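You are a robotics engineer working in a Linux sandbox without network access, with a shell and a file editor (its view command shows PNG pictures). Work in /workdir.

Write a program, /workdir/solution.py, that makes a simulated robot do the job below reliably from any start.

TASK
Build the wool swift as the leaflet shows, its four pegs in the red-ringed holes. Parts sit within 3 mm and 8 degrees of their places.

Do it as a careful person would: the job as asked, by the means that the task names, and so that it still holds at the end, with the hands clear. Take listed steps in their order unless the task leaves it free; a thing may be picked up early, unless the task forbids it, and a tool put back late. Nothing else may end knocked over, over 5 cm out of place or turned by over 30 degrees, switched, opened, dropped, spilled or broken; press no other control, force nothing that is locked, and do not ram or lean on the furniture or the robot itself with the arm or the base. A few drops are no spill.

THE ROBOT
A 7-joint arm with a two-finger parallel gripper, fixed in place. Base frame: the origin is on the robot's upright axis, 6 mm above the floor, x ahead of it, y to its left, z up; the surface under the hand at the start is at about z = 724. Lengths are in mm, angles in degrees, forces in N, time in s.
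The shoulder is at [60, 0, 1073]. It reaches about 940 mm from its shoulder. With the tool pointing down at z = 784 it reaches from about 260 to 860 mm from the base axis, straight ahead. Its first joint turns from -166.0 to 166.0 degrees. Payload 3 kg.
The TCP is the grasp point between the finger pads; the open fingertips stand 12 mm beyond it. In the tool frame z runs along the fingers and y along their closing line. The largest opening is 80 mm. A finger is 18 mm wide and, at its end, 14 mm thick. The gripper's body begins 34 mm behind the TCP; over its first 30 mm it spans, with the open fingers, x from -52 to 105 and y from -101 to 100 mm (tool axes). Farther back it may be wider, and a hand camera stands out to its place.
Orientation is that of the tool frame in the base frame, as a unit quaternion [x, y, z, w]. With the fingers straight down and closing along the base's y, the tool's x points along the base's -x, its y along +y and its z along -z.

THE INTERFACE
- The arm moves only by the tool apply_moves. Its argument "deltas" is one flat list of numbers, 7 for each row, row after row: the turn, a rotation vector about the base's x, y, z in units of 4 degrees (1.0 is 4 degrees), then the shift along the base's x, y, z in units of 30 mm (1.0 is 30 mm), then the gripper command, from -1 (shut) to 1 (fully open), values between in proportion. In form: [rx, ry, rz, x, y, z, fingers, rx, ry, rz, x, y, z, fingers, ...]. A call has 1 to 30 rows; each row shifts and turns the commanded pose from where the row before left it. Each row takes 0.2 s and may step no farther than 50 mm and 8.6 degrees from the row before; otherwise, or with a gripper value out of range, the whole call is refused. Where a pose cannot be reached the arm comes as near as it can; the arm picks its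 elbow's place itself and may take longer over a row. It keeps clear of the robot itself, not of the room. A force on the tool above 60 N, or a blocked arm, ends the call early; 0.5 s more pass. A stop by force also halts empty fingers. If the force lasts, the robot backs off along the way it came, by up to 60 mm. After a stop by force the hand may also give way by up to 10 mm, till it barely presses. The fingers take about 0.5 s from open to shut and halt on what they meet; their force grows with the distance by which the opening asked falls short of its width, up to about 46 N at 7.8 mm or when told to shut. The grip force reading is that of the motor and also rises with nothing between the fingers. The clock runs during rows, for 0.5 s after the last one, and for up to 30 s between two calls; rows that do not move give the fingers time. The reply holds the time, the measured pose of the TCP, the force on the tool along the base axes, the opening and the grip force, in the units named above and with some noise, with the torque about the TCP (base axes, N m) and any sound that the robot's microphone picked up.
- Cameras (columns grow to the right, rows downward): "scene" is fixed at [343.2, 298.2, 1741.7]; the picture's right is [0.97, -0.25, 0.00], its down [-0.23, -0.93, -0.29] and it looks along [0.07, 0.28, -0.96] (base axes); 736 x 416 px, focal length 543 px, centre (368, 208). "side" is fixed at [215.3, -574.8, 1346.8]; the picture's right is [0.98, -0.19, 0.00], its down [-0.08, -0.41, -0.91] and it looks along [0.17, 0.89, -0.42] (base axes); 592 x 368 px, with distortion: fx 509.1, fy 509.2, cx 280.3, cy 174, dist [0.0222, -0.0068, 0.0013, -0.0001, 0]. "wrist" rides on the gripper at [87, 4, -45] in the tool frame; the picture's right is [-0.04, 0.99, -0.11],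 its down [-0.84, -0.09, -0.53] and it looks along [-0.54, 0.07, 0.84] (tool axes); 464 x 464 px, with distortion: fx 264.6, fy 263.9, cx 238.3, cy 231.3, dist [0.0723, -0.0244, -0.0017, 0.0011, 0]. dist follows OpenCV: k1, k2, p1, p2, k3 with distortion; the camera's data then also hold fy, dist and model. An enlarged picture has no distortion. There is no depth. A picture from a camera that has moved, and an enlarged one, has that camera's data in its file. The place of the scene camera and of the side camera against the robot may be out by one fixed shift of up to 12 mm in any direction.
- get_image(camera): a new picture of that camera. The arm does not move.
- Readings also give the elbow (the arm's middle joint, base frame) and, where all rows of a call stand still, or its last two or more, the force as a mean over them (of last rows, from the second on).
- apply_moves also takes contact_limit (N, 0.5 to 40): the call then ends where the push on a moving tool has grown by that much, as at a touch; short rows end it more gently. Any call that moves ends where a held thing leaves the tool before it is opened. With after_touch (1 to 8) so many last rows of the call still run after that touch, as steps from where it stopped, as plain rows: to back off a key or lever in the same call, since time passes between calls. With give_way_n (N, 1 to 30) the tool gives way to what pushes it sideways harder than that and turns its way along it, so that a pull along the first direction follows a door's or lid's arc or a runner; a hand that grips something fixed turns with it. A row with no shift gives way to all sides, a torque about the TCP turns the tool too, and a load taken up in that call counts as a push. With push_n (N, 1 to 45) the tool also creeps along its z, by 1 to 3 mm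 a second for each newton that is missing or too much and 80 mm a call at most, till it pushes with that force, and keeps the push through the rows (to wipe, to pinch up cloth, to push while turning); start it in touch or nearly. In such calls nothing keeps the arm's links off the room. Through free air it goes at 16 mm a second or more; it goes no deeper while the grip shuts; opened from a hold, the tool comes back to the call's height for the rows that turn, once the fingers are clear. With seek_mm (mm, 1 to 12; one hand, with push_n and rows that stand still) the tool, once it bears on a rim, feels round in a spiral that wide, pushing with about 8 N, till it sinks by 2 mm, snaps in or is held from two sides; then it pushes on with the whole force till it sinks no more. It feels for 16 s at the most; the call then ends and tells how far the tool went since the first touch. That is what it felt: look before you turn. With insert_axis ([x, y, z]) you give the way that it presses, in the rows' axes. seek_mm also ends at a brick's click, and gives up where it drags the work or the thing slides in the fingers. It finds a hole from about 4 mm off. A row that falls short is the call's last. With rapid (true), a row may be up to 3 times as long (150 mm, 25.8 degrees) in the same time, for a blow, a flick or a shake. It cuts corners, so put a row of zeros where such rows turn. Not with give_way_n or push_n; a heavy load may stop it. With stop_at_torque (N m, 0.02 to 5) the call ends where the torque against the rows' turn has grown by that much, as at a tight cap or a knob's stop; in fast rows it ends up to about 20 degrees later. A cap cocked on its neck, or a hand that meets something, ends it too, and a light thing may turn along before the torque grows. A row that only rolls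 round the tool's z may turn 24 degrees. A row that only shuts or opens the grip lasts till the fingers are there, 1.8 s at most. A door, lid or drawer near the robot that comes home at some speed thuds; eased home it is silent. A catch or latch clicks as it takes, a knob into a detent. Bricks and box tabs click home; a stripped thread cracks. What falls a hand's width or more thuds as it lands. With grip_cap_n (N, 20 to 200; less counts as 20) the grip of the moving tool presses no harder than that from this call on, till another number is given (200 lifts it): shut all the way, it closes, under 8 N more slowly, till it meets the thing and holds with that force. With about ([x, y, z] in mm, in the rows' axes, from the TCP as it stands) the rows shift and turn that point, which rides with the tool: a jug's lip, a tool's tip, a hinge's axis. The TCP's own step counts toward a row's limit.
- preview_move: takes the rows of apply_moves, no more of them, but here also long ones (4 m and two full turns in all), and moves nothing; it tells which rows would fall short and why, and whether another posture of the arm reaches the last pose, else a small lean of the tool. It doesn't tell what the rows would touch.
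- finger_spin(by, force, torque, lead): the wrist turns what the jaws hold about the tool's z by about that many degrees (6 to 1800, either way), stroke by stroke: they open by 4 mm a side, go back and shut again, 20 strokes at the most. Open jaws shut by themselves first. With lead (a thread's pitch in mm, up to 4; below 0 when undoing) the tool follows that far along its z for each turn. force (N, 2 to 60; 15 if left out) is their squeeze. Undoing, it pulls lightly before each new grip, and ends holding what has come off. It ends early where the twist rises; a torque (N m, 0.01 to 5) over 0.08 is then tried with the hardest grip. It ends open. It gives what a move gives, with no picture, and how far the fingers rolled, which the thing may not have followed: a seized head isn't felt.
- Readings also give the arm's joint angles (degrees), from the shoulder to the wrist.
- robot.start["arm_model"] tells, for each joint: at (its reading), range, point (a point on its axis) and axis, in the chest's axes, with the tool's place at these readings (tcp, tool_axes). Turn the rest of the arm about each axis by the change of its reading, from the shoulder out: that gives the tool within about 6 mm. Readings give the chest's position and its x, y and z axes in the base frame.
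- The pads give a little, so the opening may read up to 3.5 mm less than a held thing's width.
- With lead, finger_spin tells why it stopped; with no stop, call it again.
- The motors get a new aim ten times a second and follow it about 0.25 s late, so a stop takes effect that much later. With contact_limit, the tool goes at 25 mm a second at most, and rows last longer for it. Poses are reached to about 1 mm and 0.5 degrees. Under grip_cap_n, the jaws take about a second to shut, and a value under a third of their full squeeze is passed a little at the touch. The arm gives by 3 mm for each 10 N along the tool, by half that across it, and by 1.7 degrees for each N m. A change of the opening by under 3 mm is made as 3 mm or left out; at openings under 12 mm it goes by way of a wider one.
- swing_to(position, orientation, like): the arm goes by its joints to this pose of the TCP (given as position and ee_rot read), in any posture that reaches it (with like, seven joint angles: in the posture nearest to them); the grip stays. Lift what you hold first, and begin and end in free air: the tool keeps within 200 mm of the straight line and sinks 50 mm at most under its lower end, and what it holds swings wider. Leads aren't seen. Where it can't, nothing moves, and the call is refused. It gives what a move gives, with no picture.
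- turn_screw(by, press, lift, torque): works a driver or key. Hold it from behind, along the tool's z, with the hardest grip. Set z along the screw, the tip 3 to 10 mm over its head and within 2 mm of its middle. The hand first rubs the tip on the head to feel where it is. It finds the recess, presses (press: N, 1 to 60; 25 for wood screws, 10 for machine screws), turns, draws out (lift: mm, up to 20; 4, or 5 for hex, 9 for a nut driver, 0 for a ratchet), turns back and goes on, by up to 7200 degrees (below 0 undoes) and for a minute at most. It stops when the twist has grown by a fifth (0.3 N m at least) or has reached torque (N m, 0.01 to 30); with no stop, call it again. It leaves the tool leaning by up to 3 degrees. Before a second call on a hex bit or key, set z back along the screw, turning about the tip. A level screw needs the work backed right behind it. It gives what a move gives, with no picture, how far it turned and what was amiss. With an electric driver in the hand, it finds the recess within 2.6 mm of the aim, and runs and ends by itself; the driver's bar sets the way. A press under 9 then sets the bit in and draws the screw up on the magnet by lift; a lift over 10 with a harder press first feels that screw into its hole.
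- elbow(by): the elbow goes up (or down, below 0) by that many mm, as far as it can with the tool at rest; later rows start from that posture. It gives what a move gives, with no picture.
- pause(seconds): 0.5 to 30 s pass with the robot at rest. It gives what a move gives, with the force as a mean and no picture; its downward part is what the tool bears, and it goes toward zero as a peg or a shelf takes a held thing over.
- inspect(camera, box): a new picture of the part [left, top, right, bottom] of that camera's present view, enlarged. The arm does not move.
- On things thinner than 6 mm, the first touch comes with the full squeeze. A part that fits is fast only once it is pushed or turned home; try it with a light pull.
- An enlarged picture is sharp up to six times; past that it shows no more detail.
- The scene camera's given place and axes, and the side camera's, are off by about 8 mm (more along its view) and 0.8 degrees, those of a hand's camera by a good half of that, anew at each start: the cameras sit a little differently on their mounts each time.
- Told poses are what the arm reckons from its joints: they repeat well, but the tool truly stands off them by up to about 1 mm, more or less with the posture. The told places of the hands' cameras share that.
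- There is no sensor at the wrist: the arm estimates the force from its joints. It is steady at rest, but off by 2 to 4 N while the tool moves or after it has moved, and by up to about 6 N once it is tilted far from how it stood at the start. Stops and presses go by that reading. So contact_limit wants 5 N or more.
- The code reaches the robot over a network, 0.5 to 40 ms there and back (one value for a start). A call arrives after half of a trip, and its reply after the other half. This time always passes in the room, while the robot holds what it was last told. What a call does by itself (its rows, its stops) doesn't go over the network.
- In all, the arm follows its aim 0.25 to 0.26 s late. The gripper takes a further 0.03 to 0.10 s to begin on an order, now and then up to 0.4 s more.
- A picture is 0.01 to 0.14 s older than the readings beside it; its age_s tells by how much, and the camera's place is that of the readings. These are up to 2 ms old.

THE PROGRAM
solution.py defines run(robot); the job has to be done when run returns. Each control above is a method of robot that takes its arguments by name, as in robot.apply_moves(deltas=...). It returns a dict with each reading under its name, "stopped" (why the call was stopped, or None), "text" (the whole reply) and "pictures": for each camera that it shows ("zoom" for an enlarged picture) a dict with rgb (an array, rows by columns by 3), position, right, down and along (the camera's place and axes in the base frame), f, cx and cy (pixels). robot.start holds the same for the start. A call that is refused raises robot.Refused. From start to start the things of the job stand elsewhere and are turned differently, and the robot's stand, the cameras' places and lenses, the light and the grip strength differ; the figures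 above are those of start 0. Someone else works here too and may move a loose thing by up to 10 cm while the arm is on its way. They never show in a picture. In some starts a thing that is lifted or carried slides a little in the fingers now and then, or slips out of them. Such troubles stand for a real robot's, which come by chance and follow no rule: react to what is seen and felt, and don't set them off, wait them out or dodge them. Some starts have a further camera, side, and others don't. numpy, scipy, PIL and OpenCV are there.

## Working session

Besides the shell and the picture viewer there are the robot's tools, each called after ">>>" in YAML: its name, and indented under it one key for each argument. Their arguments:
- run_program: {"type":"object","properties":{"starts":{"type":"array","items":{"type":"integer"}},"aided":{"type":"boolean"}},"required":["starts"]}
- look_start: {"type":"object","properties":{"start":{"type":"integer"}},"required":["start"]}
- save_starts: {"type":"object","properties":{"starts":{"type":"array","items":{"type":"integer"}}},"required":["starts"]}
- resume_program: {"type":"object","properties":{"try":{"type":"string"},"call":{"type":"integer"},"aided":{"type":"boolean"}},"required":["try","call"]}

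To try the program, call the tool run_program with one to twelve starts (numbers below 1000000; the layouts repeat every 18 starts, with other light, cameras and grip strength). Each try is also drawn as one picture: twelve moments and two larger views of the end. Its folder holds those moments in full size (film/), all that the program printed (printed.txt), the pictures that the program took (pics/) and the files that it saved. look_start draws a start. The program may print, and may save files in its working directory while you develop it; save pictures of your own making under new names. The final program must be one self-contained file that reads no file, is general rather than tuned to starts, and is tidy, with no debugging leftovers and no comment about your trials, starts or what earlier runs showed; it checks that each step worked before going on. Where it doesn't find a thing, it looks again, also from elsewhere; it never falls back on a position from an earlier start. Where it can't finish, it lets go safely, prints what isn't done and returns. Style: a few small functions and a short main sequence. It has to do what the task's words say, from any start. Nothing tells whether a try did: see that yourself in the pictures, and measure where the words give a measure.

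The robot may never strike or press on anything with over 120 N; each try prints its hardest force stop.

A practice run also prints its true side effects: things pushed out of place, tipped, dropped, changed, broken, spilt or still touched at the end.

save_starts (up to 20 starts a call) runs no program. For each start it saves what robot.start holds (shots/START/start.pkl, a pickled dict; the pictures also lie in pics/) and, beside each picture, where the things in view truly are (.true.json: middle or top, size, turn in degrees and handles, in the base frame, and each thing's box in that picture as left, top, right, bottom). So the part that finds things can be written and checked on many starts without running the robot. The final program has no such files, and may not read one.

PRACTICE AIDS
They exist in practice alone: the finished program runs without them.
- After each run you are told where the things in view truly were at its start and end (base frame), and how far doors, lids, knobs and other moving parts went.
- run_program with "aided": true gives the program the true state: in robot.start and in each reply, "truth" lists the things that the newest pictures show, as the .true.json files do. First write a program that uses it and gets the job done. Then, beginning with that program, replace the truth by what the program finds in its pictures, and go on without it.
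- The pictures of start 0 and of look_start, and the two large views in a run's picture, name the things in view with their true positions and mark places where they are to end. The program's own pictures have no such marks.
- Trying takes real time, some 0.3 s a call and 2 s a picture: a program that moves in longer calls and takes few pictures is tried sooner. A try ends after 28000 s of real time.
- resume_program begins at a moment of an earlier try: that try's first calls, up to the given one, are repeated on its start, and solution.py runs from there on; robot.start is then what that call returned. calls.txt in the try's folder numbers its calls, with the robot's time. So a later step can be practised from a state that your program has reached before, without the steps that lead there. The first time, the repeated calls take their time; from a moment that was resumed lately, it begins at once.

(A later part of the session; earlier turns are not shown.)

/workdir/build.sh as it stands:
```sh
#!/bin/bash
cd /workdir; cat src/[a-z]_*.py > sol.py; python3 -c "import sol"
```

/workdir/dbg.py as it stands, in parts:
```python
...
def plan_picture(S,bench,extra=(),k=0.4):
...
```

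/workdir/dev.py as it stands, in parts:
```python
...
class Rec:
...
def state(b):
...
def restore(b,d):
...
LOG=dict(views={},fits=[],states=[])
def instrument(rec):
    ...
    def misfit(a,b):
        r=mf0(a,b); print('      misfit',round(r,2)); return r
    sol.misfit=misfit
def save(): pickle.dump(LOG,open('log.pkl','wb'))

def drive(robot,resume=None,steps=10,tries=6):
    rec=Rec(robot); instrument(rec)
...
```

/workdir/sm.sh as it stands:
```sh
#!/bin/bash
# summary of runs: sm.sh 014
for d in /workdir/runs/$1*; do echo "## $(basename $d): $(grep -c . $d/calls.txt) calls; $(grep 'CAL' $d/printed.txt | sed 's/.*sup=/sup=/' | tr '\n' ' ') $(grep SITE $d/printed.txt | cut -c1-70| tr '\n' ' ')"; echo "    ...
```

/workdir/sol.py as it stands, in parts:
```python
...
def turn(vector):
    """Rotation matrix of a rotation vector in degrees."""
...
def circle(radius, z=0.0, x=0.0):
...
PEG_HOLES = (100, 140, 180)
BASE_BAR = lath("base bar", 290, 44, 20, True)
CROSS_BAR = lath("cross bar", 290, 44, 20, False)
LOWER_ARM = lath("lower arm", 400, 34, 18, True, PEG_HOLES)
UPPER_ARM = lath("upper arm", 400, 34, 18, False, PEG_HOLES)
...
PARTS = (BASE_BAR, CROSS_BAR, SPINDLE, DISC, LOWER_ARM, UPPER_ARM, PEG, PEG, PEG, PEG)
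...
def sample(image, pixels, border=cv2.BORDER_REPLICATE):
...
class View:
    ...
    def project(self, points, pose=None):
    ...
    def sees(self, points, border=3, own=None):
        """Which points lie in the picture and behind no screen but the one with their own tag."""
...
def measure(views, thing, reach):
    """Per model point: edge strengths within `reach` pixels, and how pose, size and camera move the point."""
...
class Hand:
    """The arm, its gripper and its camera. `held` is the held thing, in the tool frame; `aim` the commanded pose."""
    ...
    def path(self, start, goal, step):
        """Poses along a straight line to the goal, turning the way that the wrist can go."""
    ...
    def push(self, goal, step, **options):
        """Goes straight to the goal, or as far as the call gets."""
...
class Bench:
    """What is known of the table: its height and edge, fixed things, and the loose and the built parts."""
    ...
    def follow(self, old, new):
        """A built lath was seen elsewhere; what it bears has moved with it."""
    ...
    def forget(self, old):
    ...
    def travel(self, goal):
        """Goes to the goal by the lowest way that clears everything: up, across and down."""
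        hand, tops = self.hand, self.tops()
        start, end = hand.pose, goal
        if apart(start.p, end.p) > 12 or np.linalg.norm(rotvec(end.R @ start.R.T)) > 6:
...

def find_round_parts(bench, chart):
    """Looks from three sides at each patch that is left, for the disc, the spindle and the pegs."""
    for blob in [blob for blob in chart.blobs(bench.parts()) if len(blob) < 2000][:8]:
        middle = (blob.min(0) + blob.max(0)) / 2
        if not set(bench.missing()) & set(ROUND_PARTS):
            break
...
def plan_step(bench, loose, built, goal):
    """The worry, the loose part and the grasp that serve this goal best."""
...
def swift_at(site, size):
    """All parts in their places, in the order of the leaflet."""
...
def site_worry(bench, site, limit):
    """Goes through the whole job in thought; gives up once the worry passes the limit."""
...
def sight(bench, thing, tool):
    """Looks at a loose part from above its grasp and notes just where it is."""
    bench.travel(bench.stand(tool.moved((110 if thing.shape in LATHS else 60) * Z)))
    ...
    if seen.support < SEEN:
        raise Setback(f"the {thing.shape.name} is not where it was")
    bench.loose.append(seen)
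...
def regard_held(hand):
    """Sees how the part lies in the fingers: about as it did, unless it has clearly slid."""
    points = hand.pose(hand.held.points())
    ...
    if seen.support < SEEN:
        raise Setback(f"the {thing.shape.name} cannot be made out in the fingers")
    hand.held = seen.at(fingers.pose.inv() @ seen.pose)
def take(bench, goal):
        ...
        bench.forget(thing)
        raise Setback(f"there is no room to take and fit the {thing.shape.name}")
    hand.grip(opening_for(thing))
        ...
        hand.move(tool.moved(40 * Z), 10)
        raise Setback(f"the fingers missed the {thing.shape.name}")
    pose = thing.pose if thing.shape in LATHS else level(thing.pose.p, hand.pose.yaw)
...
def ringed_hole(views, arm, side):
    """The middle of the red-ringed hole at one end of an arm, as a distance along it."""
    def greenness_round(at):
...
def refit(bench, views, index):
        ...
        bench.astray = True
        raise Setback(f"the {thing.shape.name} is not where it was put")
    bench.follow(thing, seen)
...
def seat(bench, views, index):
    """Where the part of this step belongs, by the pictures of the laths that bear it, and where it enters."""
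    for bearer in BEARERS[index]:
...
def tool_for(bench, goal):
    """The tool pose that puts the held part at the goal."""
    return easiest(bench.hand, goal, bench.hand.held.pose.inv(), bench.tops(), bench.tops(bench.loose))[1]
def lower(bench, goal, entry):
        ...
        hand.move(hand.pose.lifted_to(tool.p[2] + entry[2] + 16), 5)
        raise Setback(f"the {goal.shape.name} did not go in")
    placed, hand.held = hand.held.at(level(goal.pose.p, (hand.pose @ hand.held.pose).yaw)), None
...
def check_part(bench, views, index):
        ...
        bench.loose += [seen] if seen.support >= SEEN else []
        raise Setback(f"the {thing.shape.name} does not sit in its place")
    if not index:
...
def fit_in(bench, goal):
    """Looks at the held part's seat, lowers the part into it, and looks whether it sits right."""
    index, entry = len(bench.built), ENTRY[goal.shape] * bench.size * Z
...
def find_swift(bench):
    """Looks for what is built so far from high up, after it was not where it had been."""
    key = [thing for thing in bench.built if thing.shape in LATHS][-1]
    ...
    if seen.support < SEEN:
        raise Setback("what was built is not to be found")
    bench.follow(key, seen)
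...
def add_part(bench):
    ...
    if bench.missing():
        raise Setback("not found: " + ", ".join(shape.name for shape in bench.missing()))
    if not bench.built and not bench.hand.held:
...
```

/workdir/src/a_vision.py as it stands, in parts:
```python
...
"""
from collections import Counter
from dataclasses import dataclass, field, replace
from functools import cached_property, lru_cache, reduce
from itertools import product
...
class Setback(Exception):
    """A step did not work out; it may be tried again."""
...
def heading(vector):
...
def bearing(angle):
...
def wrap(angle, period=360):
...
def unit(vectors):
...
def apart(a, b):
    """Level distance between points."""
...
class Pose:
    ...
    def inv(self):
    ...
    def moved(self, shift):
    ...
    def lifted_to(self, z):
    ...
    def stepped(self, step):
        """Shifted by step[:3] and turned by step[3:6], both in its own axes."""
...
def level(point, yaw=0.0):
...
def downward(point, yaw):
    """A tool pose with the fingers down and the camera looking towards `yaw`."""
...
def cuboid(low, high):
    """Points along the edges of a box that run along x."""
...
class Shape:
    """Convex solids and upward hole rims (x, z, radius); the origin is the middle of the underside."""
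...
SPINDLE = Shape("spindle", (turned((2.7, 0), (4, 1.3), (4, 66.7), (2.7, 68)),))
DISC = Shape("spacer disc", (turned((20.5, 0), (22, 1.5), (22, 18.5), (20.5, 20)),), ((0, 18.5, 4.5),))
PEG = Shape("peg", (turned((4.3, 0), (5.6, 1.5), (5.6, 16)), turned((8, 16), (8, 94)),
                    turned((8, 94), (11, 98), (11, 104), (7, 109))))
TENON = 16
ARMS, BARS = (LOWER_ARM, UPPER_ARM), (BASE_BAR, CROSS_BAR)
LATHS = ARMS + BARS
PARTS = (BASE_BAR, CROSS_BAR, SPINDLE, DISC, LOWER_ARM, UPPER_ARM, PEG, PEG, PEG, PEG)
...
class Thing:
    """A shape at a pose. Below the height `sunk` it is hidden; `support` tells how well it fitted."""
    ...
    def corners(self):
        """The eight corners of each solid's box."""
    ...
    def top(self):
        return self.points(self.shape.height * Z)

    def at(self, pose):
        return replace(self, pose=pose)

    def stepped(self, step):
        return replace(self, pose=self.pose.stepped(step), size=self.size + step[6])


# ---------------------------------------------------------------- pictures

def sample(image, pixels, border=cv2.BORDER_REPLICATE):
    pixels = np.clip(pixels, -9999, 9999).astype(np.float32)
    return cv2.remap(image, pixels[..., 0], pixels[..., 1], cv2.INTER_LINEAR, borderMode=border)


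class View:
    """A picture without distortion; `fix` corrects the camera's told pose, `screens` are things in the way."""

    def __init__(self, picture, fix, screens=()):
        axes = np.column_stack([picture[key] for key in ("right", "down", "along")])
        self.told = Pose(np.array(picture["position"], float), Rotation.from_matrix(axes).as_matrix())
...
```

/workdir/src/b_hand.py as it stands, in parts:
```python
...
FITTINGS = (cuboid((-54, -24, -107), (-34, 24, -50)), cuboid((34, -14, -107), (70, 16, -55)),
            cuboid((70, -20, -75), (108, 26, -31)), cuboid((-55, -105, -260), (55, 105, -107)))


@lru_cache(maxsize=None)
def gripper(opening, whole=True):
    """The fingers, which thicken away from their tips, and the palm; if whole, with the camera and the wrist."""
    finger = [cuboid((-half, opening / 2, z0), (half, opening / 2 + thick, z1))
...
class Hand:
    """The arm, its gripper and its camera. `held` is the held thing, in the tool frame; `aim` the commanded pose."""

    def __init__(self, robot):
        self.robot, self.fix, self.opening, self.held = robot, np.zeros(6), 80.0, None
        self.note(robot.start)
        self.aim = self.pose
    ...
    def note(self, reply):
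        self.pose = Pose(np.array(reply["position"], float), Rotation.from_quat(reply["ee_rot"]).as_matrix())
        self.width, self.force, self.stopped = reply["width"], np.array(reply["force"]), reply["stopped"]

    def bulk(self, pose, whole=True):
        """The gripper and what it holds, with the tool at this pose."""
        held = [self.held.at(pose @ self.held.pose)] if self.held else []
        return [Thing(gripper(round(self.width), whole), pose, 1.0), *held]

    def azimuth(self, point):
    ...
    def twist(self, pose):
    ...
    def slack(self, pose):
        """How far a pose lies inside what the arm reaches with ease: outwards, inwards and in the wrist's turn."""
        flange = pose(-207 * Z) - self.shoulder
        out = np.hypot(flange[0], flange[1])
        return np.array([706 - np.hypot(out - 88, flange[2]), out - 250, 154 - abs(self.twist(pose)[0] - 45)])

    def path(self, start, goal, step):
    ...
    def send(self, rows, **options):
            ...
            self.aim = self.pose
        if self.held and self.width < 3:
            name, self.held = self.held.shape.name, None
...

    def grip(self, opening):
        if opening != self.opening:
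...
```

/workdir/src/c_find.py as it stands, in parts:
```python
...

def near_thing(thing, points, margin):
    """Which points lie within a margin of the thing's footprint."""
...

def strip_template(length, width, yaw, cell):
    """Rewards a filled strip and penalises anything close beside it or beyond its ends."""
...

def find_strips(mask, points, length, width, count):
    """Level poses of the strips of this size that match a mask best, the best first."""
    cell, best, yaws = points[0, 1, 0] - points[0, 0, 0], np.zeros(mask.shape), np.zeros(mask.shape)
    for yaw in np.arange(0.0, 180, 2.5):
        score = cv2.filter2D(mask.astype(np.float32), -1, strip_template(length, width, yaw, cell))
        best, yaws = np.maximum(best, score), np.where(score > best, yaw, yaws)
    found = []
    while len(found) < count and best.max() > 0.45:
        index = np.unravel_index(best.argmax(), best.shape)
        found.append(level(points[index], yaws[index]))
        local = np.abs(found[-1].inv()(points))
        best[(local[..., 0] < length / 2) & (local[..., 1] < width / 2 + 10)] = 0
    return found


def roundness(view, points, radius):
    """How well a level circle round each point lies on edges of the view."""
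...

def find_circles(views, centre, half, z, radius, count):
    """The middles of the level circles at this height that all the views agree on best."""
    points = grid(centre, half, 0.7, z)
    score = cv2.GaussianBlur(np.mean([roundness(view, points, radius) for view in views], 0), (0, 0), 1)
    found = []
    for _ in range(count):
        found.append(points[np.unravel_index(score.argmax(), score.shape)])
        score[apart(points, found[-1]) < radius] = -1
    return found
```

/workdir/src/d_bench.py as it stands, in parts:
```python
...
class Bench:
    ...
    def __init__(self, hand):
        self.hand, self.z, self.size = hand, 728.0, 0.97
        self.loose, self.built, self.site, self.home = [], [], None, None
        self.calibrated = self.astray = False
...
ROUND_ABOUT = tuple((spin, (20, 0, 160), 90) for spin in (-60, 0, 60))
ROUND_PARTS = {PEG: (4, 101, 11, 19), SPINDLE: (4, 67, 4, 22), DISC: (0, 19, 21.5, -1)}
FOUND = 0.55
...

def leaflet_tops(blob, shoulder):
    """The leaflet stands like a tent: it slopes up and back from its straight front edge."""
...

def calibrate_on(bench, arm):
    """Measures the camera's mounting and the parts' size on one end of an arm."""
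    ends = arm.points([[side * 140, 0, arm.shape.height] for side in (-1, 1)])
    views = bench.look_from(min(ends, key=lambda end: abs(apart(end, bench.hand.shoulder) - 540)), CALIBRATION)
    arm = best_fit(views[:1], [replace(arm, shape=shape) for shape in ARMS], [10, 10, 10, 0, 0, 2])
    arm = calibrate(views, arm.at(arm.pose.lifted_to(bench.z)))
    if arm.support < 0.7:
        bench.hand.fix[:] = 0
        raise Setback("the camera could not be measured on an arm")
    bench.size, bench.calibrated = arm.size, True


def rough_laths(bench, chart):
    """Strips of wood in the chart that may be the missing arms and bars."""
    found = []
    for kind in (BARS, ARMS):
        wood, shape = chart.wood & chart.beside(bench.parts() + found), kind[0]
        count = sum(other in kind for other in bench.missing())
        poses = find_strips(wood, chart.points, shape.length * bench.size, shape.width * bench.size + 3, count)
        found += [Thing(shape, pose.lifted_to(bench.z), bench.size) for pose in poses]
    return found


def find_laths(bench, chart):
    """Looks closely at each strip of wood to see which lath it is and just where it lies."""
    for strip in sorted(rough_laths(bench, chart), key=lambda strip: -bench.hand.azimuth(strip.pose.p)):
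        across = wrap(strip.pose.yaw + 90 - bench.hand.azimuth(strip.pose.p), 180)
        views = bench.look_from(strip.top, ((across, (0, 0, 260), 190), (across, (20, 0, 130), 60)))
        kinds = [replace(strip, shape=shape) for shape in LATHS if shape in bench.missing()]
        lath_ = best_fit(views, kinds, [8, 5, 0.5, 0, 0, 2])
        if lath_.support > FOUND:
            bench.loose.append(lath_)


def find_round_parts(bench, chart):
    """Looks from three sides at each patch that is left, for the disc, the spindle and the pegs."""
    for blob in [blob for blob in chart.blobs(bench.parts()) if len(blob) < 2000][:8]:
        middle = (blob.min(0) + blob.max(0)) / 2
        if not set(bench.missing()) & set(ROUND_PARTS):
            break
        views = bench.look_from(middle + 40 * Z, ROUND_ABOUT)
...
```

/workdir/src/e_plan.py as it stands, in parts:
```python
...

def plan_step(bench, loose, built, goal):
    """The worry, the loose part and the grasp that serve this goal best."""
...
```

```bash
cd /workdir && rm -rf src_v2 && cp -r src src_v2 && python3 - <<'E'
import re
def sub(f,a,b):
    s=open(f).read(); assert s.count(a)==1,(f,a,s.count(a)); open(f,'w').write(s.replace(a,b))
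f='src/a_vision.py'
sub(f,"from collections import Counter\n","from collections import Counter\nfrom contextlib import suppress\n")
sub(f,"""        return self.points(self.shape.height * Z)
""","""        return self.points(self.shape.height * Z)

    @property
    def middle(self):
        return (self.pose.p + self.top) / 2

    @property
    def lying(self):
        return self.pose.tilt > 45

    def play(self, shift, rise, spin):
        \"\"\"Spreads for a fit, in the thing's own axes, that let it move about on what it rests on.\"\"\"
        return [rise, shift, shift, 3 * spin, 0, 0] if self.lying else [shift, shift, rise, 0, 0, spin * (self.shape in LATHS)]
""")
sub(f,"""        return replace(self, pose=self.pose.stepped(step), size=self.size + step[6])
""","""        return replace(self, pose=self.pose.stepped(step), size=self.size + step[6])


def laid_down(shape, spot, size):
    \"\"\"A spindle or peg on its side: its middle is over the spot, its foot points along the spot's x, its own x down.\"\"\"
    radius, slope = RESTING[shape]
    pose = spot.stepped([0, 0, radius * size, 0, slope - 90, 0]) @ level([0, 0, -shape.height * size / 2], 180)
    return Thing(shape, pose, size)


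def misfit(seen, goal):
    \"\"\"How far a part is from a place: in mm, or in steps of two degrees.\"\"\"
    turned_by = abs(wrap(seen.pose.yaw - goal.pose.yaw, 180)) if seen.shape in LATHS else 0
    return max(np.linalg.norm(seen.middle - goal.middle), (goal.pose.inv() @ seen.pose).tilt / 2, turned_by / 2)
""")
sub(f,"TENON = 16\n","TENON = 16\nRESTING = {SPINDLE: (4, 0), PEG: (9.4, 2.1)}\n")

f='src/b_hand.py'
sub(f,"""            cuboid((70, -20, -75), (108, 26, -31)), cuboid((-55, -105, -260), (55, 105, -107)))
""","""            cuboid((70, -20, -75), (108, 26, -31)), cuboid((-55, -105, -260), (55, 105, -107)))
WRIST = Shape("wrist", (cuboid((-50, -50, -50), (50, 50, 50)),))
""")
sub(f,"if whole, with the camera and the wrist.","if whole, with the camera and the flange.")
sub(f,"""reply["stopped"]
""","""reply["stopped"]
        self.joints = reply["joint angles"]
""")
sub(f,"""        \"\"\"The gripper and what it holds, with the tool at this pose.\"\"\"
        held = [self.held.at(pose @ self.held.pose)] if self.held else []
        return [Thing(gripper(round(self.width), whole), pose, 1.0), *held]
""","""        \"\"\"The gripper, what it holds and, if whole, the wrist, with the tool at this pose.\"\"\"
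        held = [self.held.at(pose @ self.held.pose)] if self.held else []
        return [Thing(gripper(round(self.width), whole), pose, 1.0), *held, *[self.wrist(pose)] * whole]

    def wrist(self, pose):
        \"\"\"The end of the forearm, which lies beside the flange on the shoulder's side.\"\"\"
        flange, along = pose(-207 * Z), pose.R[:, 2]
        back = -bearing(self.azimuth(flange))
        return Thing(WRIST, Pose(flange + 88 * unit(back - (back @ along) * along), pose.R), 1.0)
""")
sub(f,"""        flange = pose(-207 * Z) - self.shoulder
        out = np.hypot(flange[0], flange[1])
        return np.array([706 - np.hypot(out - 88, flange[2]), out - 250, 154 - abs(self.twist(pose)[0] - 45)])
""","""        wrist = self.wrist(pose).pose.p
        return np.array([706 - np.linalg.norm(wrist - self.shoulder), apart(wrist, self.shoulder) - 162,
                         154 - abs(self.twist(pose)[0] - 45) - max(pose.tilt - 30, 0)])
""")
sub(f,"""    def grip(self, opening):""","""    def settle(self, goal):
        \"\"\"Takes out the last level millimetre that a move has left.\"\"\"
        for _ in range(3):
            if apart(goal.p, self.pose.p) > 0.5:
                self.send([np.r_[0, 0, 0, (goal.p - self.pose.p)[:2] / 30, 0], np.zeros(6)])

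    def straighten(self):
        \"\"\"Turns the upper arm back if it has wound itself up; for use high above the table.\"\"\"
        if abs(self.joints[2]) > 20:
            like = [float(self.azimuth(self.pose.p)), self.joints[1], 0, self.joints[3], 0, *self.joints[5:]]
            with suppress(self.robot.Refused):
                self.note(self.robot.swing_to(position=self.pose.p.tolist(), like=like,
                                              orientation=Rotation.from_matrix(self.pose.R).as_quat().tolist()))
            self.aim = self.pose

    def grip(self, opening):""")

f='src/c_find.py'
s=open(f).read()
s=s[:s.index('def find_strips')]+'''def find_strips(mask, points, length, width, count):
    """Scores and level poses of the strips of this size that match a mask best, the best first."""
    cell, best, yaws = points[0, 1, 0] - points[0, 0, 0], np.zeros(mask.shape), np.zeros(mask.shape)
    for yaw in np.arange(0.0, 180 * (count > 0), 2.5):
        score = cv2.filter2D(mask.astype(np.float32), -1, strip_template(length, width, yaw, cell))
        best, yaws = np.maximum(best, score), np.where(score > best, yaw, yaws)
    found = []
    while len(found) < count and best.max() > 0.45:
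        index = np.unravel_index(best.argmax(), best.shape)
        found.append((best[index], level(points[index], yaws[index])))
        local = np.abs(found[-1][1].inv()(points))
        best[(local[..., 0] < length / 2) & (local[..., 1] < width / 2 + 10)] = 0
    return found


'''+s[s.index('def roundness'):]
s=s[:s.index('def find_circles')]+'''def find_circles(views, centre, half, z, radius, count):
    """Scores and middles of the level circles at this height that all the views agree on best."""
    points = grid(centre, half, 0.7, z)
    score = cv2.GaussianBlur(np.mean([roundness(view, points, radius) for view in views], 0), (0, 0), 1)
    found = []
    for _ in range(count):
        found.append((score.max(), points[np.unravel_index(score.argmax(), score.shape)]))
        score[apart(points, found[-1][1]) < radius] = -1
    return found
'''
open(f,'w').write(s)

f='src/d_bench.py'
sub(f,"self.loose, self.built, self.site, self.home = [], [], None, None","self.loose, self.built, self.home, self.goal = [], [], None, None")
s=open(f).read()
a=s.index('ROUND_PARTS = '); b=s.index('def leaflet_tops')
s=s[:a]+'''STANCES = ((PEG, 4, 19), (SPINDLE, 4, 22), (DISC, 0, -1), (DISC, 19, -1), (PEG, 42, TENON))
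CROWNS = {PEG: (101, 11), SPINDLE: (67, 4), DISC: (19, 21.5)}
PROPPED = ((20, 0), (40, 0), (12, 4), (12, -4), (24, 8), (24, -8), (44, 12), (44, -12))
FOUND = 0.55


def survey(bench):
    """Wide pictures from high up, to either side for as long as the table goes on."""
    hand, views = bench.hand, {}
    first = hand.azimuth(hand.pose.p)
    hand.move(bench.stand(hand.pose.lifted_to(max(hand.pose.p[2], bench.z + 330))))
    hand.grip(80)
    for side in (-28, 28):
        for angle in first + side * np.arange(6):
            if angle not in views:
                hand.move(downward(hand.shoulder + 520 * bearing(angle), angle).lifted_to(bench.z + 470))
                hand.straighten()
                views[angle] = hand.look(screens=bench.built)
            ahead = np.arange(450, 860, 10)[:, None, None] * bearing(angle + side * np.linspace(0.8, 1.2, 5))
            if np.sum(greenness(list(views.values()), level(hand.shoulder).lifted_to(bench.z)(ahead)) > TABLE_TONE) < 25:
                break
    return list(views.values())


class Chart:
    """The table from above, at some height: which cells belong to it, and which look bare, covered or like wood."""

    def __init__(self, bench, views, height=8):
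        self.points = grid(bench.hand.shoulder, 1100, 4, bench.z + height)
        green = greenness(views, self.points)
        self.bare = green > TABLE_TONE
        self.table = filled_hull(np.any(patches(ndimage.binary_opening(self.bare, iterations=3), 2500), 0))
        if not self.table.any():
            raise Setback("the table is not in sight")
        inner = ndimage.binary_erosion(self.table, iterations=3)
        self.covered, self.wood = inner & (green < TABLE_TONE), inner & (green < WOOD_TONE)

    def blobs(self, things):
        """The covered patches that these things do not account for, as points, the largest first."""
        return [self.points[patch] for patch in patches(self.covered & beside(things, self.points, 10), 14)]


'''+s[b:]
a=s.index('def calibrate_on')
s=s[:a]+'''def calibrate_on(bench, arm):
    """Measures the camera's mounting and the parts' size on one end of an arm; tells whether that worked."""
    ends = arm.points([[side * 140, 0, arm.shape.height] for side in (-1, 1)])
    end = min(ends, key=lambda end: abs(apart(end, bench.hand.shoulder) - 540))
    views = bench.look_from(end, CALIBRATION[:1])
    arm = best_fit(views, [replace(arm, shape=shape) for shape in ARMS], [10, 10, 10, 0, 0, 2])
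    if arm.support > 0.22:
        arm = calibrate(views + bench.look_from(end, CALIBRATION[1:]), arm.at(arm.pose.lifted_to(bench.z)))
        bench.calibrated = arm.support > 0.7
    if bench.calibrated:
        bench.size = arm.size
    else:
        bench.hand.fix[:] = 0
    return bench.calibrated


def get_bearings(bench, chart):
    """Measures the table's height, the camera's mounting and the size of the parts."""
    bench.loose = rough_laths(bench, chart)
    arms = sorted((strip for strip in bench.loose if strip.shape in ARMS), key=lambda arm: apart(arm.pose.p, bench.hand.shoulder))
    try:
        chart_fixed(bench, chart)
        feel_table(bench)
        if not any(calibrate_on(bench, arm) for arm in arms):
            raise Setback("the camera could not be measured on an arm")
    finally:
        bench.loose = []


def rough_laths(bench, chart):
    """Strips of wood in the chart that may be the missing arms and bars; they may lie across known parts."""
    wanted, found = [ARMS[0] if shape in ARMS else BARS[0] for shape in bench.missing() if shape in LATHS], []
    while wanted:
        wood = np.where(beside(bench.parts() + found, chart.points, 7), chart.wood, 0.4)
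        options = [Thing(shape, pose.lifted_to(bench.z), bench.size, support=score + 0.05 * (shape in ARMS)) for shape in set(wanted)
                   for score, pose in find_strips(wood, chart.points, shape.length * bench.size, shape.width * bench.size + 3, 1)]
        if not options:
            break
        found.append(max(options, key=lambda strip: strip.support))
        wanted.remove(found[-1].shape)
    return found


def note_found(bench, part):
    new = all(misfit(part, other) > 12 for other in bench.parts() if other.shape.length == part.shape.length)
    if part.support > FOUND and new and part.shape in bench.missing():
        bench.loose.append(part)


def find_laths(bench, chart):
    """Looks closely at each strip of wood to see which lath it is and just how it lies: flat, or propped up."""
    for strip in sorted(rough_laths(bench, chart), key=lambda strip: -bench.hand.azimuth(strip.pose.p)):
        across = wrap(strip.pose.yaw + 90 - bench.hand.azimuth(strip.pose.p), 180)
        views = bench.look_from(strip.top, ((across, (0, 0, 260), 190), (across, (20, 0, 130), 60)))
        kinds = [replace(strip, shape=shape) for shape in LATHS if shape in bench.missing()]
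        part = best_fit(views, kinds, [8, 5, 0.5, 0, 0, 2])
        if part.support < 0.8:
            views += bench.look_from(strip.top, [(across, (-60, side, 180), 130) for side in (-90, 90)])
            kinds = [kind.stepped([0, 0, rise, 0, pitch, 0, 0]) for kind in kinds for rise, pitch in PROPPED]
            part = best_fit(views, [part, best_fit(views, kinds, [14, 8, 6, 3, 2, 2])], [3, 2, 2, 2, 1, 1])
        note_found(bench, part)


def find_standing(bench, views, spot):
    """Looks for pegs, the spindle and the disc by their round tops."""
    for shape, foot, sunk in STANCES:
        (height, radius), count = np.multiply(CROWNS[shape], bench.size), bench.missing().count(shape)
        if count and (foot < 10 or bench.built):
            for score, top in find_circles(views, spot, 80, bench.z + foot + height, radius, count + 3):
                part = fit(views, Thing(shape, level(top - height * Z), bench.size, sunk), [1.5, 1.5, foot / 30, 0, 0, 0])
                note_found(bench, replace(part, support=(part.support + score) / 2))


def find_lying(bench, views, spot):
    """Looks for a peg or the spindle on its side."""
    for shape in set(RESTING) & set(bench.missing()):
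        points = grid(spot, 130, 1.5, bench.z + RESTING[shape][0])
        mask = (greenness(views, points) < TABLE_TONE) & beside(bench.parts(), points, 2)
        for _, strip in find_strips(mask, points, shape.height * bench.size, 2 * RESTING[shape][0], 2):
            ways = [laid_down(shape, strip.lifted_to(bench.z) @ level([0, 0, 0], spin), bench.size) for spin in (0, 180)]
            note_found(bench, best_fit(views, ways, ways[0].play(4, 0.3, 1.5)))


def find_round_parts(bench, chart, spots):
    """Looks from three sides at these spots and at each patch that is left, till all round parts are found."""
    blobs = [blob for blob in chart.blobs(bench.parts()) if len(blob) < 2000][:8]
    for spot in spots + [(blob.min(0) + blob.max(0)) / 2 for blob in blobs]:
        if set(bench.missing()) & set(CROWNS):
            views = bench.look_from(level(spot).lifted_to(bench.z + 48).p, ROUND_ABOUT)
            find_standing(bench, views, spot)
            find_lying(bench, views, spot)


def take_stock(bench):
    """Surveys the table and finds the parts whose places are not known; one that fell is sought under the hand first."""
    spots = [bench.hand.pose.p] if bench.built else []
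    views = survey(bench)
    if not bench.calibrated:
        get_bearings(bench, Chart(bench, views))
    chart = Chart(bench, views)
    bench.loose = [thing for thing in bench.loose if chart.bare[~beside([thing], chart.points, 0)].mean() < 0.3]
    chart_fixed(bench, chart)
    find_laths(bench, chart)
    if set(bench.missing()) & set(LATHS):
        find_laths(bench, Chart(bench, views, 45))
    chart_fixed(bench, chart)
    find_round_parts(bench, chart, spots)
    chart_fixed(bench, chart)
'''
open(f,'w').write(s)

f='src/c_find.py'
s=open(f).read()
a=s.index('def near_thing'); b=s.index('def strip_template')
s=s[:a]+'''def beside(things, points, margin):
    """Which points lie more than a margin outside the footprints of all these things."""
    clear = np.ones(points.shape[:-1], bool)
    for thing in things:
        axes = bearing(np.arange(0.0, 360, 45) + heading(thing.pose.R[:, 1])).T
        clear &= (points @ axes > (thing.points() @ axes).max(0) + margin).any(-1)
    return clear


'''+s[b:]
open(f,'w').write(s)
E
cat > src/e_plan.py.new <<'E'


# ---------------------------------------------------------------- planning

IMPOSSIBLE = 100
GRIP_DEPTH = {DISC: -3, SPINDLE: 9, PEG: 8}
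SLANT_GRIP = {SPINDLE: (11.7, 63.5), PEG: (8, 82)}


def holds(thing, goal):
    """The ways to hold a part on its way to the goal, as tool poses in its own frame, each with a price."""
    if thing.shape in LATHS:
        return [(downward([offset, 0, 15 + lean / 15], 0).stepped([0, 0, 0, 0, lean, 0]), (offset - 42) / 100 + lean / 60)
                for offset in (42, 56, 70) for lean in (0, 15)]
    if goal.lying:
        middle = downward([RESTING[thing.shape][0] - 13.3, 0, thing.shape.height * thing.size / 2], 0).stepped([0, 0, 0, 0, -90, 0])
        return [(middle.stepped([0, 0, 0, 0, 0, spin]).moved(offset * Z), abs(offset) / 50) for spin in (0, 180) for offset in (0, -22, 22)]
    if thing.lying:
        above, along = SLANT_GRIP[thing.shape]
        return [(downward([-above, 0, along * thing.size], 0).stepped([0, 0, 0, 0, -45, 0]), 0)]
    middle = downward([0, 0, thing.shape.height * thing.size - GRIP_DEPTH[thing.shape]], 0)
    return [(middle.stepped([0, 0, 0, 0, lean, 0]), abs(lean) / 20) for lean in (0, 15, -15, 30)]


def opening_for(thing):
    return round(thing.shape.width * thing.size + 13)


def worry(margins):
    return np.sum(np.exp(-np.clip(margins, -20, None) / 6) + IMPOSSIBLE * (margins < 1))


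def easiest(bench, thing, hold, hand_tops, thing_tops=None):
    """The easiest tool pose that holds the thing this way, by its symmetry, and the worry that it gives."""
    hand, options, hand_tops = bench.hand, [], hand_tops[apart(hand_tops, thing.pose.p) < 260 + 2 * hold.tilt]
    for spin in np.arange(0.0, 360, 360 if thing.lying else 180 if thing.shape in LATHS else 15):
        tool = thing.pose @ level([0, 0, 0], spin) @ hold
        body = Thing(gripper(opening_for(thing)), tool, 1.0)
        margins = [hand.slack(tool) + 5, gaps(tool, [body, hand.wrist(tool)], hand_tops), [body.corners()[4:, :, 2].min() - bench.z]]
        if thing_tops is not None and (thing.shape in LATHS or thing.lying):
            margins.append(gaps(tool, [thing], thing_tops))
        options.append((worry(np.concatenate(margins)) + abs(hand.twist(tool)[0] - 20) / 2000, tool))
    return min(options, key=lambda option: option[0])


def plan_grasp(bench, thing, loose, built, goal):
    """The worry and the grasp with which a loose part gets to its goal most easily."""
    rest = [other for other in loose if other.tag is not thing.tag]
    best, tops, loose_tops = (np.inf, None), bench.tops(rest + built), bench.tops(rest)
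    for hold, price in holds(thing, goal):
        if price < best[0]:
            taking, tool = easiest(bench, thing, hold, tops)
            cost = price + taking + easiest(bench, goal, hold, tops, loose_tops)[0]
            best = (cost, tool) if cost < best[0] else best
    return best


E
python3 - <<'E'
s=open('/workdir/src/e_plan.py').read()
s=open('/workdir/src/e_plan.py.new').read()+s[s.index('def plan_step'):]+'''

def choose_bed(bench, rod, goal):
    """A fallen rod in the open, pointing so that the slanted hand can take it to the goal."""
    spots = bench.area[np.abs(apart(bench.area, bench.hand.shoulder) - 600) < 160]
    room = cKDTree(np.vstack([bench.tops(), bench.edge])[:, :2]).query(spots[:, :2])[0]
    beds = [rod.at(laid_down(rod.shape, level(spot, bench.hand.azimuth(spot) + spin).lifted_to(bench.z), rod.size).pose)
            for spot in spots[np.argsort(-room)[:60:4]] for spin in (-45, 0, 45, 90)]
    hold, tops = holds(rod, goal)[0][0], bench.tops()
    return min(beds, key=lambda bed: easiest(bench, bed, hold, tops)[0] + apart(bed.middle, rod.middle) / 2000)
'''
open('/workdir/src/e_plan.py','w').write(s)
E
rm src/e_plan.py.new
```

```text
(no output)
```

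```bash
cd /workdir && python3 - <<'E'
def sub(f,a,b):
    s=open(f).read(); assert s.count(a)==1,(f,a,s.count(a)); open(f,'w').write(s.replace(a,b))
f='src/d_bench.py'
sub(f,"self.loose, self.built, self.home, self.goal = [], [], None, None","self.loose, self.built, self.site, self.home = [], [], None, None")
sub(f,"        hand, tops = self.hand, self.tops()\n","        hand, tops = self.hand, np.vstack([self.tops(), self.area])\n")
f='src/e_plan.py'
sub(f,"PEG: (8, 82)","PEG: (8, 80)")
s=open(f).read(); a=s.index("    if goal.lying:\n"); b=s.index("    middle = downward([0, 0, thing.shape.height * thing.size - GRIP")
s=s[:a]+'''    if thing.lying:
        above, along = SLANT_GRIP[thing.shape]
        if not goal.lying:
            return [(downward([-above, 0, along * thing.size], 0).stepped([0, 0, 0, 0, -45, 0]), 0)]
        middle = downward([2.4 - above, 0, thing.shape.height * thing.size / 2], 0).stepped([0, 0, 0, 0, -90, 0])
        return [(middle @ level([offset, 0, 0], spin), abs(offset) / 50) for spin in (0, 180) for offset in (0, -22, 22)]
'''+s[b:]
open(f,'w').write(s)
E
cat > src/f_work.py <<'E'


# ---------------------------------------------------------------- taking parts

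SEEN = 0.45


def sight(bench, thing, tool):
    """Looks at a loose part from above its grasp and notes just where it is."""
    if thing.lying:
        tool = downward(thing.middle, bench.hand.azimuth(thing.middle))
    bench.travel(bench.stand(tool.moved((110 if thing.shape in LATHS else 60) * Z)))
    bench.hand.grip(80)
    seen = fit([bench.look(thing.points(), 25)], thing, thing.play(3, 0.2, 1))
    bench.forget(thing)
    if seen.support < SEEN:
        raise Setback(f"the {thing.shape.name} is not where it was")
    bench.loose.append(seen)
    return seen


def regard_held(hand):
    """Sees how the part lies in the fingers: about as it did, unless it has clearly slid."""
    points = hand.pose(hand.held.points())
    view = hand.look(points[apart(points, hand.pose(35 * X)) < 70])
    fingers, thing = view.screens
    seen = fit([view], thing, [2, 0.5, 1.5, 0.3, 1, 0.3] if thing.shape in LATHS else [1.5, 0.5, 1.5, 0.3, 0.3, 0])
    if seen.support < 0.8:
        slid = best_fit([view], [thing.at(thing.pose.moved(-drop * Z)) for drop in (0, 8, 16)],
                        [6, 0.5, 4, 0.5, 6, 0.5] if thing.shape in LATHS else [5, 3, 4, 3, 5, 0])
        seen = slid if slid.support > seen.support + 0.08 else seen
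    if seen.support < SEEN:
        raise Setback(f"the {thing.shape.name} cannot be made out in the fingers")
    hand.held = seen.at(fingers.pose.inv() @ seen.pose)


def grasp(bench, thing, tool):
    """Shuts the fingers on a loose part and lifts it."""
    hand, width = bench.hand, thing.shape.width * thing.size
    hand.grip(opening_for(thing))
    bench.travel(tool.moved(35 * Z))
    bench.forget(thing)
    hand.move(tool, 4, contact_limit=10)
    hand.grip(0)
    if not 0.6 * width - 1 < hand.width < width + 2:
        hand.grip(opening_for(thing))
        hand.move(tool.moved(40 * Z), 10)
        raise Setback(f"the fingers missed the {thing.shape.name}")
    spin = 0 if thing.shape in LATHS or thing.lying else heading(tool.R[:, 1] @ thing.pose.R) - 90
    inside = hand.pose.inv() @ thing.pose @ level([0, 0, 0], spin)
    hand.held = replace(thing, pose=inside.moved(-inside.p[1] * Y), sunk=-1.0)
    hand.move(tool.moved(30 * Z), 6, contact_limit=20)


def take(bench, goal):
    """Picks up the part that is to go to the goal; a rod that lies awkwardly is taken to be laid down better."""
    thing = bench.home = sight(bench, *plan_step(bench, bench.loose, bench.built, goal)[1:])
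    cost, tool = plan_grasp(bench, thing, bench.loose, bench.built, goal)
    if thing.lying and cost > 3:
        bench.home = choose_bed(bench, thing, goal)
        cost, tool = plan_grasp(bench, thing, bench.loose, bench.built, bench.home)
    if cost >= IMPOSSIBLE:
        bench.forget(thing)
        raise Setback(f"there is no room to take and fit the {thing.shape.name}")
    grasp(bench, thing, tool)


# ---------------------------------------------------------------- fitting parts

ENTRY = {BASE_BAR: 2, CROSS_BAR: 20, SPINDLE: 17, DISC: 51, LOWER_ARM: 31, UPPER_ARM: 31, PEG: TENON}
BEARERS = ((), (0,), (0, 1), (0, 1), (0, 1), (4,), (4,), (4,), (5,), (5,))
PROBES = np.vstack([np.zeros(3), 1.8 * bearing(np.arange(0.0, 360, 72))])


def place_of(bench, index):
    """Where the part of this step belongs, by what is built; the arms are free to turn."""
    anchor = bench.built[4 if index > 4 else 0].pose if bench.built else bench.site
    return swift_at(anchor.lifted_to(bench.z), bench.size)[index]


def ringed_hole(views, arm, side):
    """The middle of the red-ringed hole at one end of an arm, as a distance along it."""
    def greenness_round(at):
        ring = arm.points(circle(9, arm.shape.height, side * at))
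        tones = [sample(view.green, view.project(ring[None])[0])[0][view.sees(ring, 3, arm.tag)] for view in views]
        return np.concatenate([*tones, [0.0]]).mean()
    return side * min(PEG_HOLES, key=greenness_round)


def refit(bench, views, bearers):
    """Finds built laths again in new pictures; of two crossed ones, each tells the shift across it."""
    for index in bearers:
        thing = bench.built[index]
        seen = fit(views, thing, [3 * (len(bearers) == 1), 3, 0.3, 0.2, 0.2, 1.5])
        if seen.support >= SEEN:
            bench.follow(thing, seen)
        elif index == bearers[0] or len(measure(views, thing, 1)[0]) > 40:
            bench.astray = True
            raise Setback(f"the {thing.shape.name} is not where it was put")


def seat(bench, views, index):
    """Where the part of this step belongs, by the pictures of the laths that bear it, and where it enters."""
    refit(bench, views, BEARERS[index])
    bearer, goal = bench.built[BEARERS[index][0]], place_of(bench, index)
    if goal.shape is PEG:
        side = np.sign(bearer.pose.inv()(goal.pose.p)[0])
        goal = goal.at(bearer.pose @ level(bench.size * np.array([ringed_hole(views, bearer, side), 0, 18 - TENON])))
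    if goal.shape in (DISC, LOWER_ARM):
        leaning = fit(views, bench.built[2], [0.7, 0.7, 0, 2, 2, 0])
        if leaning.support >= SEEN:
            return goal, leaning.top - goal.pose.p
    return goal, ENTRY[goal.shape] * bench.size * Z


def from_both_sides(bench, tool, point):
    views = []
    for side in (-65, 65):
        bench.travel(bench.stand(tool.stepped([-20, side, 0, 0, 0, 0])))
        views.append(bench.look(point, 80))
    return views


def tool_for(bench, goal):
    """The tool pose that puts the held part at the goal."""
    return easiest(bench, goal, bench.hand.held.pose.inv(), bench.tops(), bench.tops(bench.loose))[1]


def release(hand):
    thing, hand.held = hand.held, None
    hand.grip(opening_for(thing))
    hand.move(hand.pose.moved(40 * Z), 8)


def lower(bench, goal, entry):
    """Lowers the held part to the goal, feeling round if it catches; `entry` leads from there to where it enters."""
    hand = bench.hand
    bench.travel(bench.stand(tool_for(bench, goal).moved(entry + 16 * Z)))
    regard_held(hand)
    tool = tool_for(bench, goal)
    for probe in PROBES:
        hand.move(tool.moved(probe + entry + 4 * Z), 10)
        hand.settle(tool.moved(probe + entry))
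        hand.push(tool.moved(probe / 2 - (0 if goal.shape is PEG or goal.lying else 1.5) * Z), 2, contact_limit=7)
        if hand.pose.p[2] < tool.p[2] + 2.5:
            hand.settle(tool.moved(probe / 2))
            return release(hand)
        hand.move(hand.pose.lifted_to(tool.p[2] + entry[2] + 8), 5)
    raise Setback(f"the {goal.shape.name} did not go in")


def put_down(bench):
    """Sets the held part down in the place that was noted when it was taken."""
    lower(bench, bench.home, max(bench.home.sunk + 2, 2) * Z)
    bench.loose.append(bench.home)


def check_part(bench, views, index):
    """Sees whether the newest part sits in its place; if not, it counts as loose again."""
    thing = bench.built[index]
    with suppress(Setback):
        refit(bench, views, BEARERS[index])
        thing = bench.built[index]
        seen = fit(views, thing, [2, 2, 2, 1.5, 1.5, 1.5 if thing.shape in LATHS else 0])
        if seen.support >= SEEN and not index:
            return bench.follow(thing, seen)
        if seen.support >= SEEN and misfit(seen, thing) <= 2.5:
            return
        bench.loose += [seen] * (seen.support >= SEEN)
    del bench.built[index]
    raise Setback(f"the {thing.shape.name} does not sit in its place")


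def fit_in(bench):
    """Looks at the held part's seat, lowers the part into it, and looks whether it sits right."""
    hand, index = bench.hand, len(bench.built)
    goal, entry = place_of(bench, index), ENTRY[PARTS[index]] * bench.size * Z
    regard_held(hand)
    if index:
        tool = tool_for(bench, goal).moved(entry + 20 * Z)
        goal, entry = seat(bench, from_both_sides(bench, tool, goal.pose.p + entry / 2), index)
    lower(bench, goal, entry)
    bench.built.append(goal)
    hand.grip(80)
    check_part(bench, from_both_sides(bench, hand.pose.stepped([0, 0, -40, 0, 0, 0]), goal.middle), index)


def find_swift(bench):
    """Looks for what is built so far from high up, after it was not where it had been."""
    key = [thing for thing in bench.built if thing.shape in LATHS][-1]
    views = bench.look_from(key.top, [(spin, (0, side, 280), 350) for spin, side in ((-40, 90), (40, -90))])
    points = grid(key.pose.p, 400, 4, key.top[2] - 8)
    strips = find_strips(greenness(views, points) < WOOD_TONE, points, key.shape.length * key.size, key.shape.width * key.size + 3, 5)
    guesses = [key.at(level(strip.p, key.pose.yaw + wrap(strip.yaw - key.pose.yaw, 180)).lifted_to(key.pose.p[2]))
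               for _, strip in strips if apart(strip.p, key.pose.p) < 130 and abs(wrap(strip.yaw - key.pose.yaw, 180)) < 45]
    plain = replace(key.shape, rims=key.shape.rims[1:])
    seen = best_fit(views, [replace(guess, shape=plain) for guess in (key, *guesses)], [8, 5, 0, 0, 0, 2])
    if seen.support < SEEN:
        raise Setback("what was built is not to be found")
    bench.follow(key, seen)
    bench.astray = False
E
cat > src/g_run.py <<'E'


# ---------------------------------------------------------------- the job

TRIES_PER_STEP = 14


def fetch(bench):
    """Takes the part for the next step into the hand, unless it sits in its place already."""
    if bench.missing():
        take_stock(bench)
    at_hand = [thing for thing in bench.loose if thing.shape is PARTS[len(bench.built)]]
    if not at_hand or (bench.missing() and not bench.built):
        raise Setback("not found: " + ", ".join(shape.name for shape in bench.missing()))
    if not bench.built:
        bench.site = choose_site(bench)
    goal = place_of(bench, len(bench.built))
    nearest = min(at_hand, key=lambda thing: misfit(thing, goal))
    if misfit(nearest, goal) < 1.5:
        bench.forget(nearest)
        bench.built.append(goal)
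    else:
        take(bench, goal)


def work(bench):
    """Works at the next step of the leaflet."""
    hand = bench.hand
    if bench.astray:
        find_swift(bench)
    if not hand.held:
        fetch(bench)
    if hand.held and hand.held.pose.tilt > 70:
        put_down(bench)
    elif hand.held:
        fit_in(bench)


def start_afresh(bench):
    """Empties the hand and forgets where the loose parts are, so that all is looked at anew."""
    if bench.hand.held:
        put_down(bench)
    if len(bench.built) == 1:
        bench.built = []
    bench.loose, bench.astray = [], bool(bench.built)


def withdraw(bench):
    """Sets down whatever is still held and takes the hand up, clear of everything."""
    hand = bench.hand
    with suppress(Setback, hand.robot.Refused):
        if hand.held:
            put_down(bench)
    with suppress(Setback, hand.robot.Refused):
        if hand.held:
            hand.push(hand.pose.lifted_to(bench.z + 12), 3, contact_limit=7)
            release(hand)
    with suppress(Setback, hand.robot.Refused):
        hand.move(bench.stand(hand.pose.lifted_to(max(hand.pose.p[2], bench.z + 330))))


def run(robot):
    bench, tries = Bench(Hand(robot)), Counter()
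    while (step := len(bench.built)) < len(PARTS) and tries[step] < TRIES_PER_STEP:
        tries[step] += 1
        try:
            if tries[step] % 5 == 0:
                start_afresh(bench)
            work(bench)
        except (Setback, robot.Refused) as setback:
            print(f"Setback with the {PARTS[step].name}: {setback}")
    withdraw(bench)
    undone = [shape.name for shape in PARTS[len(bench.built):]]
    print("Not fitted: " + ", ".join(undone) if undone else "The wool swift is built.")
E
./build.sh; python3 --version; python3 - <<'E'
s=open('/workdir/dev.py').read()
s=s[:s.index('def drive')]+'''def overview(b):
    """dev only: ends with a picture that shows the swift, so that true places are told"""
    h=b.hand
    try:
        c=b.built[0].pose.p if b.built else np.array([400,400,b.z])
        b.look_from(c,[(0,(-150,0,420),500)]); b.hand.robot.get_image(camera='wrist')
    except Exception as e: print('overview failed',e)
def drive(robot,resume=None,hook=None):
    import builtins,io
    out=sys.stdout; sys.stdout=open('log.txt','w'); SUM=[]
    rec=Rec(robot); instrument(rec)
    if resume:
        import glob
        L=pickle.load(open(glob.glob(f'/workdir/runs/{resume[0]}/log.pkl')[0],'rb')); rec.n=resume[1]
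        rec.start={**L['start'],**{k:v for k,v in robot.start.items() if k!='pictures'}}
    LOG['start']={k:v for k,v in rec.start.items() if k!='truth'} if not resume else L['start']
    if resume:
        now=rec.start; rec.start=L['start']; hand=sol.Hand(rec); hand.note(now); hand.aim=hand.pose
    else: hand=sol.Hand(rec)
    b=sol.Bench(hand)
    if resume: restore(b,dict(L['states'])[resume[1]])
    cs=sol.choose_site
    def choose_site(bench):
        LOG['states'].append((rec.n,state(b))); t0=time.time(); r=cs(bench); print('SITE',r.p,r.yaw,sol.site_worry(bench,r,np.inf),time.time()-t0)
        plan_picture(sol,b,sol.swift_at(r,b.size)).save('plan.png'); return r
    sol.choose_site=choose_site
    w0=sol.work
    def work(bench):
        print(f'== call {rec.n}: step {len(b.built)} {sol.PARTS[len(b.built)].name}'); LOG['states'].append((rec.n,state(b)))
        try: w0(bench)
        except (sol.Setback,robot.Refused) as e: SUM.append(f'{rec.n}:'+str(e).replace('the ','').replace(' out of fingers','')[:60]); raise
    sol.work=work
    sol.Hand=lambda r:hand; sol.Bench=lambda h:b
    if hook: hook(rec,b)
    try: sol.run(rec)
    except Exception: traceback.print_exc(file=sys.stdout); SUM.append(traceback.format_exc()[-500:])
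    LOG['states'].append((rec.n,state(b))); n=rec.n; overview(b); save(); print('END built',len(b.built),'cpu',time.process_time())
    sys.stdout.close(); sys.stdout=out; print('built',len(b.built),'misfit',max(MIS,default=0),'|',' | '.join(SUM))
'''
s=s.replace("""        r=mf0(a,b); print('      misfit',round(r,2)); return r""","""        r=mf0(a,b)
        if sys._getframe(1).f_code.co_name in('check_part','review'): print('      misfit',round(r,2)); MIS.append(round(float(r),1))
        return r""").replace("TAGS={}\n","TAGS={}; MIS=[]\n")
open('/workdir/dev.py','w').write(s)
s=open('/workdir/sm.sh').read().replace('printed.txt','log.txt').replace('SETBACK','Setback'); open('/workdir/sm.sh','w').write(s)
E
cat solution.py; python3 - <<'E'
import sys; sys.path.insert(0,'/workdir')
from sol import *
np.set_printoptions(precision=2,suppress=True)
for sh in (SPINDLE,PEG):
    t=laid_down(sh,level([500,0,0],0),1.0); g=Thing(sh,level([500,0,3]),1.0)
    print(t.pose.p,t.top,t.points()[:,2].min(),t.lying)
    for goal in (g,t):
        for h,_ in holds(t,goal)[:3]:
            tool=t.pose@h; c=Thing(gripper(20),tool,1.0).corners(); print('  ',tool.p,tool.R[:,2],tool.R[:,0],c[:,:,2].min(1), Thing(gripper(20),goal.pose@h,1.0).corners()[:,:,2].min(1))
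E
```

```text
Python 3.13.15
import sys; sys.path.insert(0,'/workdir')
from dev import *
def run(robot): drive(robot)
[534.   0.   4.] [466.   0.   4.] -7.105427357601002e-15 True
   [470.5  -0.   15.7] [ 0.71  0.   -0.71] [ 0.71 -0.    0.71] [ 0.5  13.58  0.5  13.58 14.99 12.87 78.63 87.12 52.47] [ 51.3   64.38  51.3   64.38  65.79 125.9   55.89  12.05 103.27]
   [500.   -0.   13.3] [ 0.  0. -1.] [ 1. -0.  0.] [  1.3  21.3   1.3  21.3  46.3  63.3  68.3  44.3 120.3] [  1.3  21.3   1.3  21.3  46.3  63.3  68.3  44.3 120.3]
   [478.   -0.   13.3] [ 0.  0. -1.] [ 1. -0.  0.] [  1.3  21.3   1.3  21.3  46.3  63.3  68.3  44.3 120.3] [  1.3  21.3   1.3  21.3  46.3  63.3  68.3  44.3 120.3]
   [522.   -0.   13.3] [ 0.  0. -1.] [ 1. -0.  0.] [  1.3  21.3   1.3  21.3  46.3  63.3  68.3  44.3 120.3] [  1.3  21.3   1.3  21.3  46.3  63.3  68.3  44.3 120.3]
[554.46   0.     7.4 ] [445.54   0.    11.4 ] -0.005409935431662127 True
   [474.81  -0.    18.33] [ 0.68  0.   -0.73] [ 0.73 -0.    0.68] [ 3.07 16.7   3.07 16.7  19.36 18.2  81.76 88.69 59.27] [ 67.8   80.88  67.8   80.88  82.29 142.4   72.39  28.55 119.77]
   [500.21  -0.    15.  ] [-0.04  0.   -1.  ] [ 1.   -0.   -0.04] [  2.66  22.59   2.66  22.59  46.73  66.21  67.39  42.02 119.91] [  2.66  22.59   2.66  22.59  46.73  66.21  67.39  42.02 119.91]
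   [478.22  -0.    15.8 ] [-0.04  0.   -1.  ] [ 1.   -0.   -0.04] [  3.46  23.39   3.46  23.39  47.53  67.01  68.2   42.82 120.72] [  3.46  23.39   3.46  23.39  47.53  67.01  68.2   42.82 120.72]
   [522.19  -0.    14.19] [-0.04  0.   -1.  ] [ 1.   -0.   -0.04] [  1.85  21.78   1.85  21.78  45.92  65.4   66.59  41.21 119.1 ] [  1.85  21.78   1.85  21.78  45.92  65.4   66.59  41.21 119.1 ]
```

```bash
cd /workdir && cat > ed.py <<'E'
def sub(f,a,b):
    f=f if '.' in f else __import__('glob').glob(f'/workdir/src/{f}_*.py')[0]
    s=open(f).read(); assert s.count(a)==1,(f,a,s.count(a)); open(f,'w').write(s.replace(a,b))
def cut(f,a,b,new):
    f=f if '.' in f else __import__('glob').glob(f'/workdir/src/{f}_*.py')[0]
    s=open(f).read(); i=s.index(a); j=s.index(b,i) if b else len(s); open(f,'w').write(s[:i]+new+s[j:])
E
python3 - <<'E'
from ed import *
sub('b','''    """The arm, its gripper and its camera. `held` is the held thing, in the tool frame; `aim` the commanded pose."""
''','''    """The arm, its gripper and its camera.

    `aim` is the commanded pose, `held` the held thing in the tool frame, `last_held` where a thing was last held.
    """
''')
sub('b',"self.robot, self.fix, self.opening, self.held = robot, np.zeros(6), 80.0, None\n","self.robot, self.fix, self.opening = robot, np.zeros(6), 80.0\n        self.held = self.last_held = None\n")
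sub('b',"        if self.held and self.width < 3:","        if self.held:\n            self.last_held = self.pose(self.held.middle)\n        if self.held and self.width < 3:")
sub('d',"    spots = [bench.hand.pose.p] if bench.built else []\n","")
sub('d',"; one that fell is sought under the hand first.",".")
sub('d',"find_round_parts(bench, chart, spots)\n    chart","find_round_parts(bench, chart)\n    chart")
cut('d',"def find_round_parts","        if set(bench.missing()) & set(CROWNS)",'''def find_round_parts(bench, chart):
    """Looks from three sides where a part was last held and at each patch that is left, till all round parts are found."""
    spots = [(blob.min(0) + blob.max(0)) / 2 for blob in chart.blobs(bench.parts()) if len(blob) < 2000][:8]
    for spot in [bench.hand.last_held] * (len(bench.built) > 1) + spots:
''')
E
./build.sh
```

```text
(no output)
```

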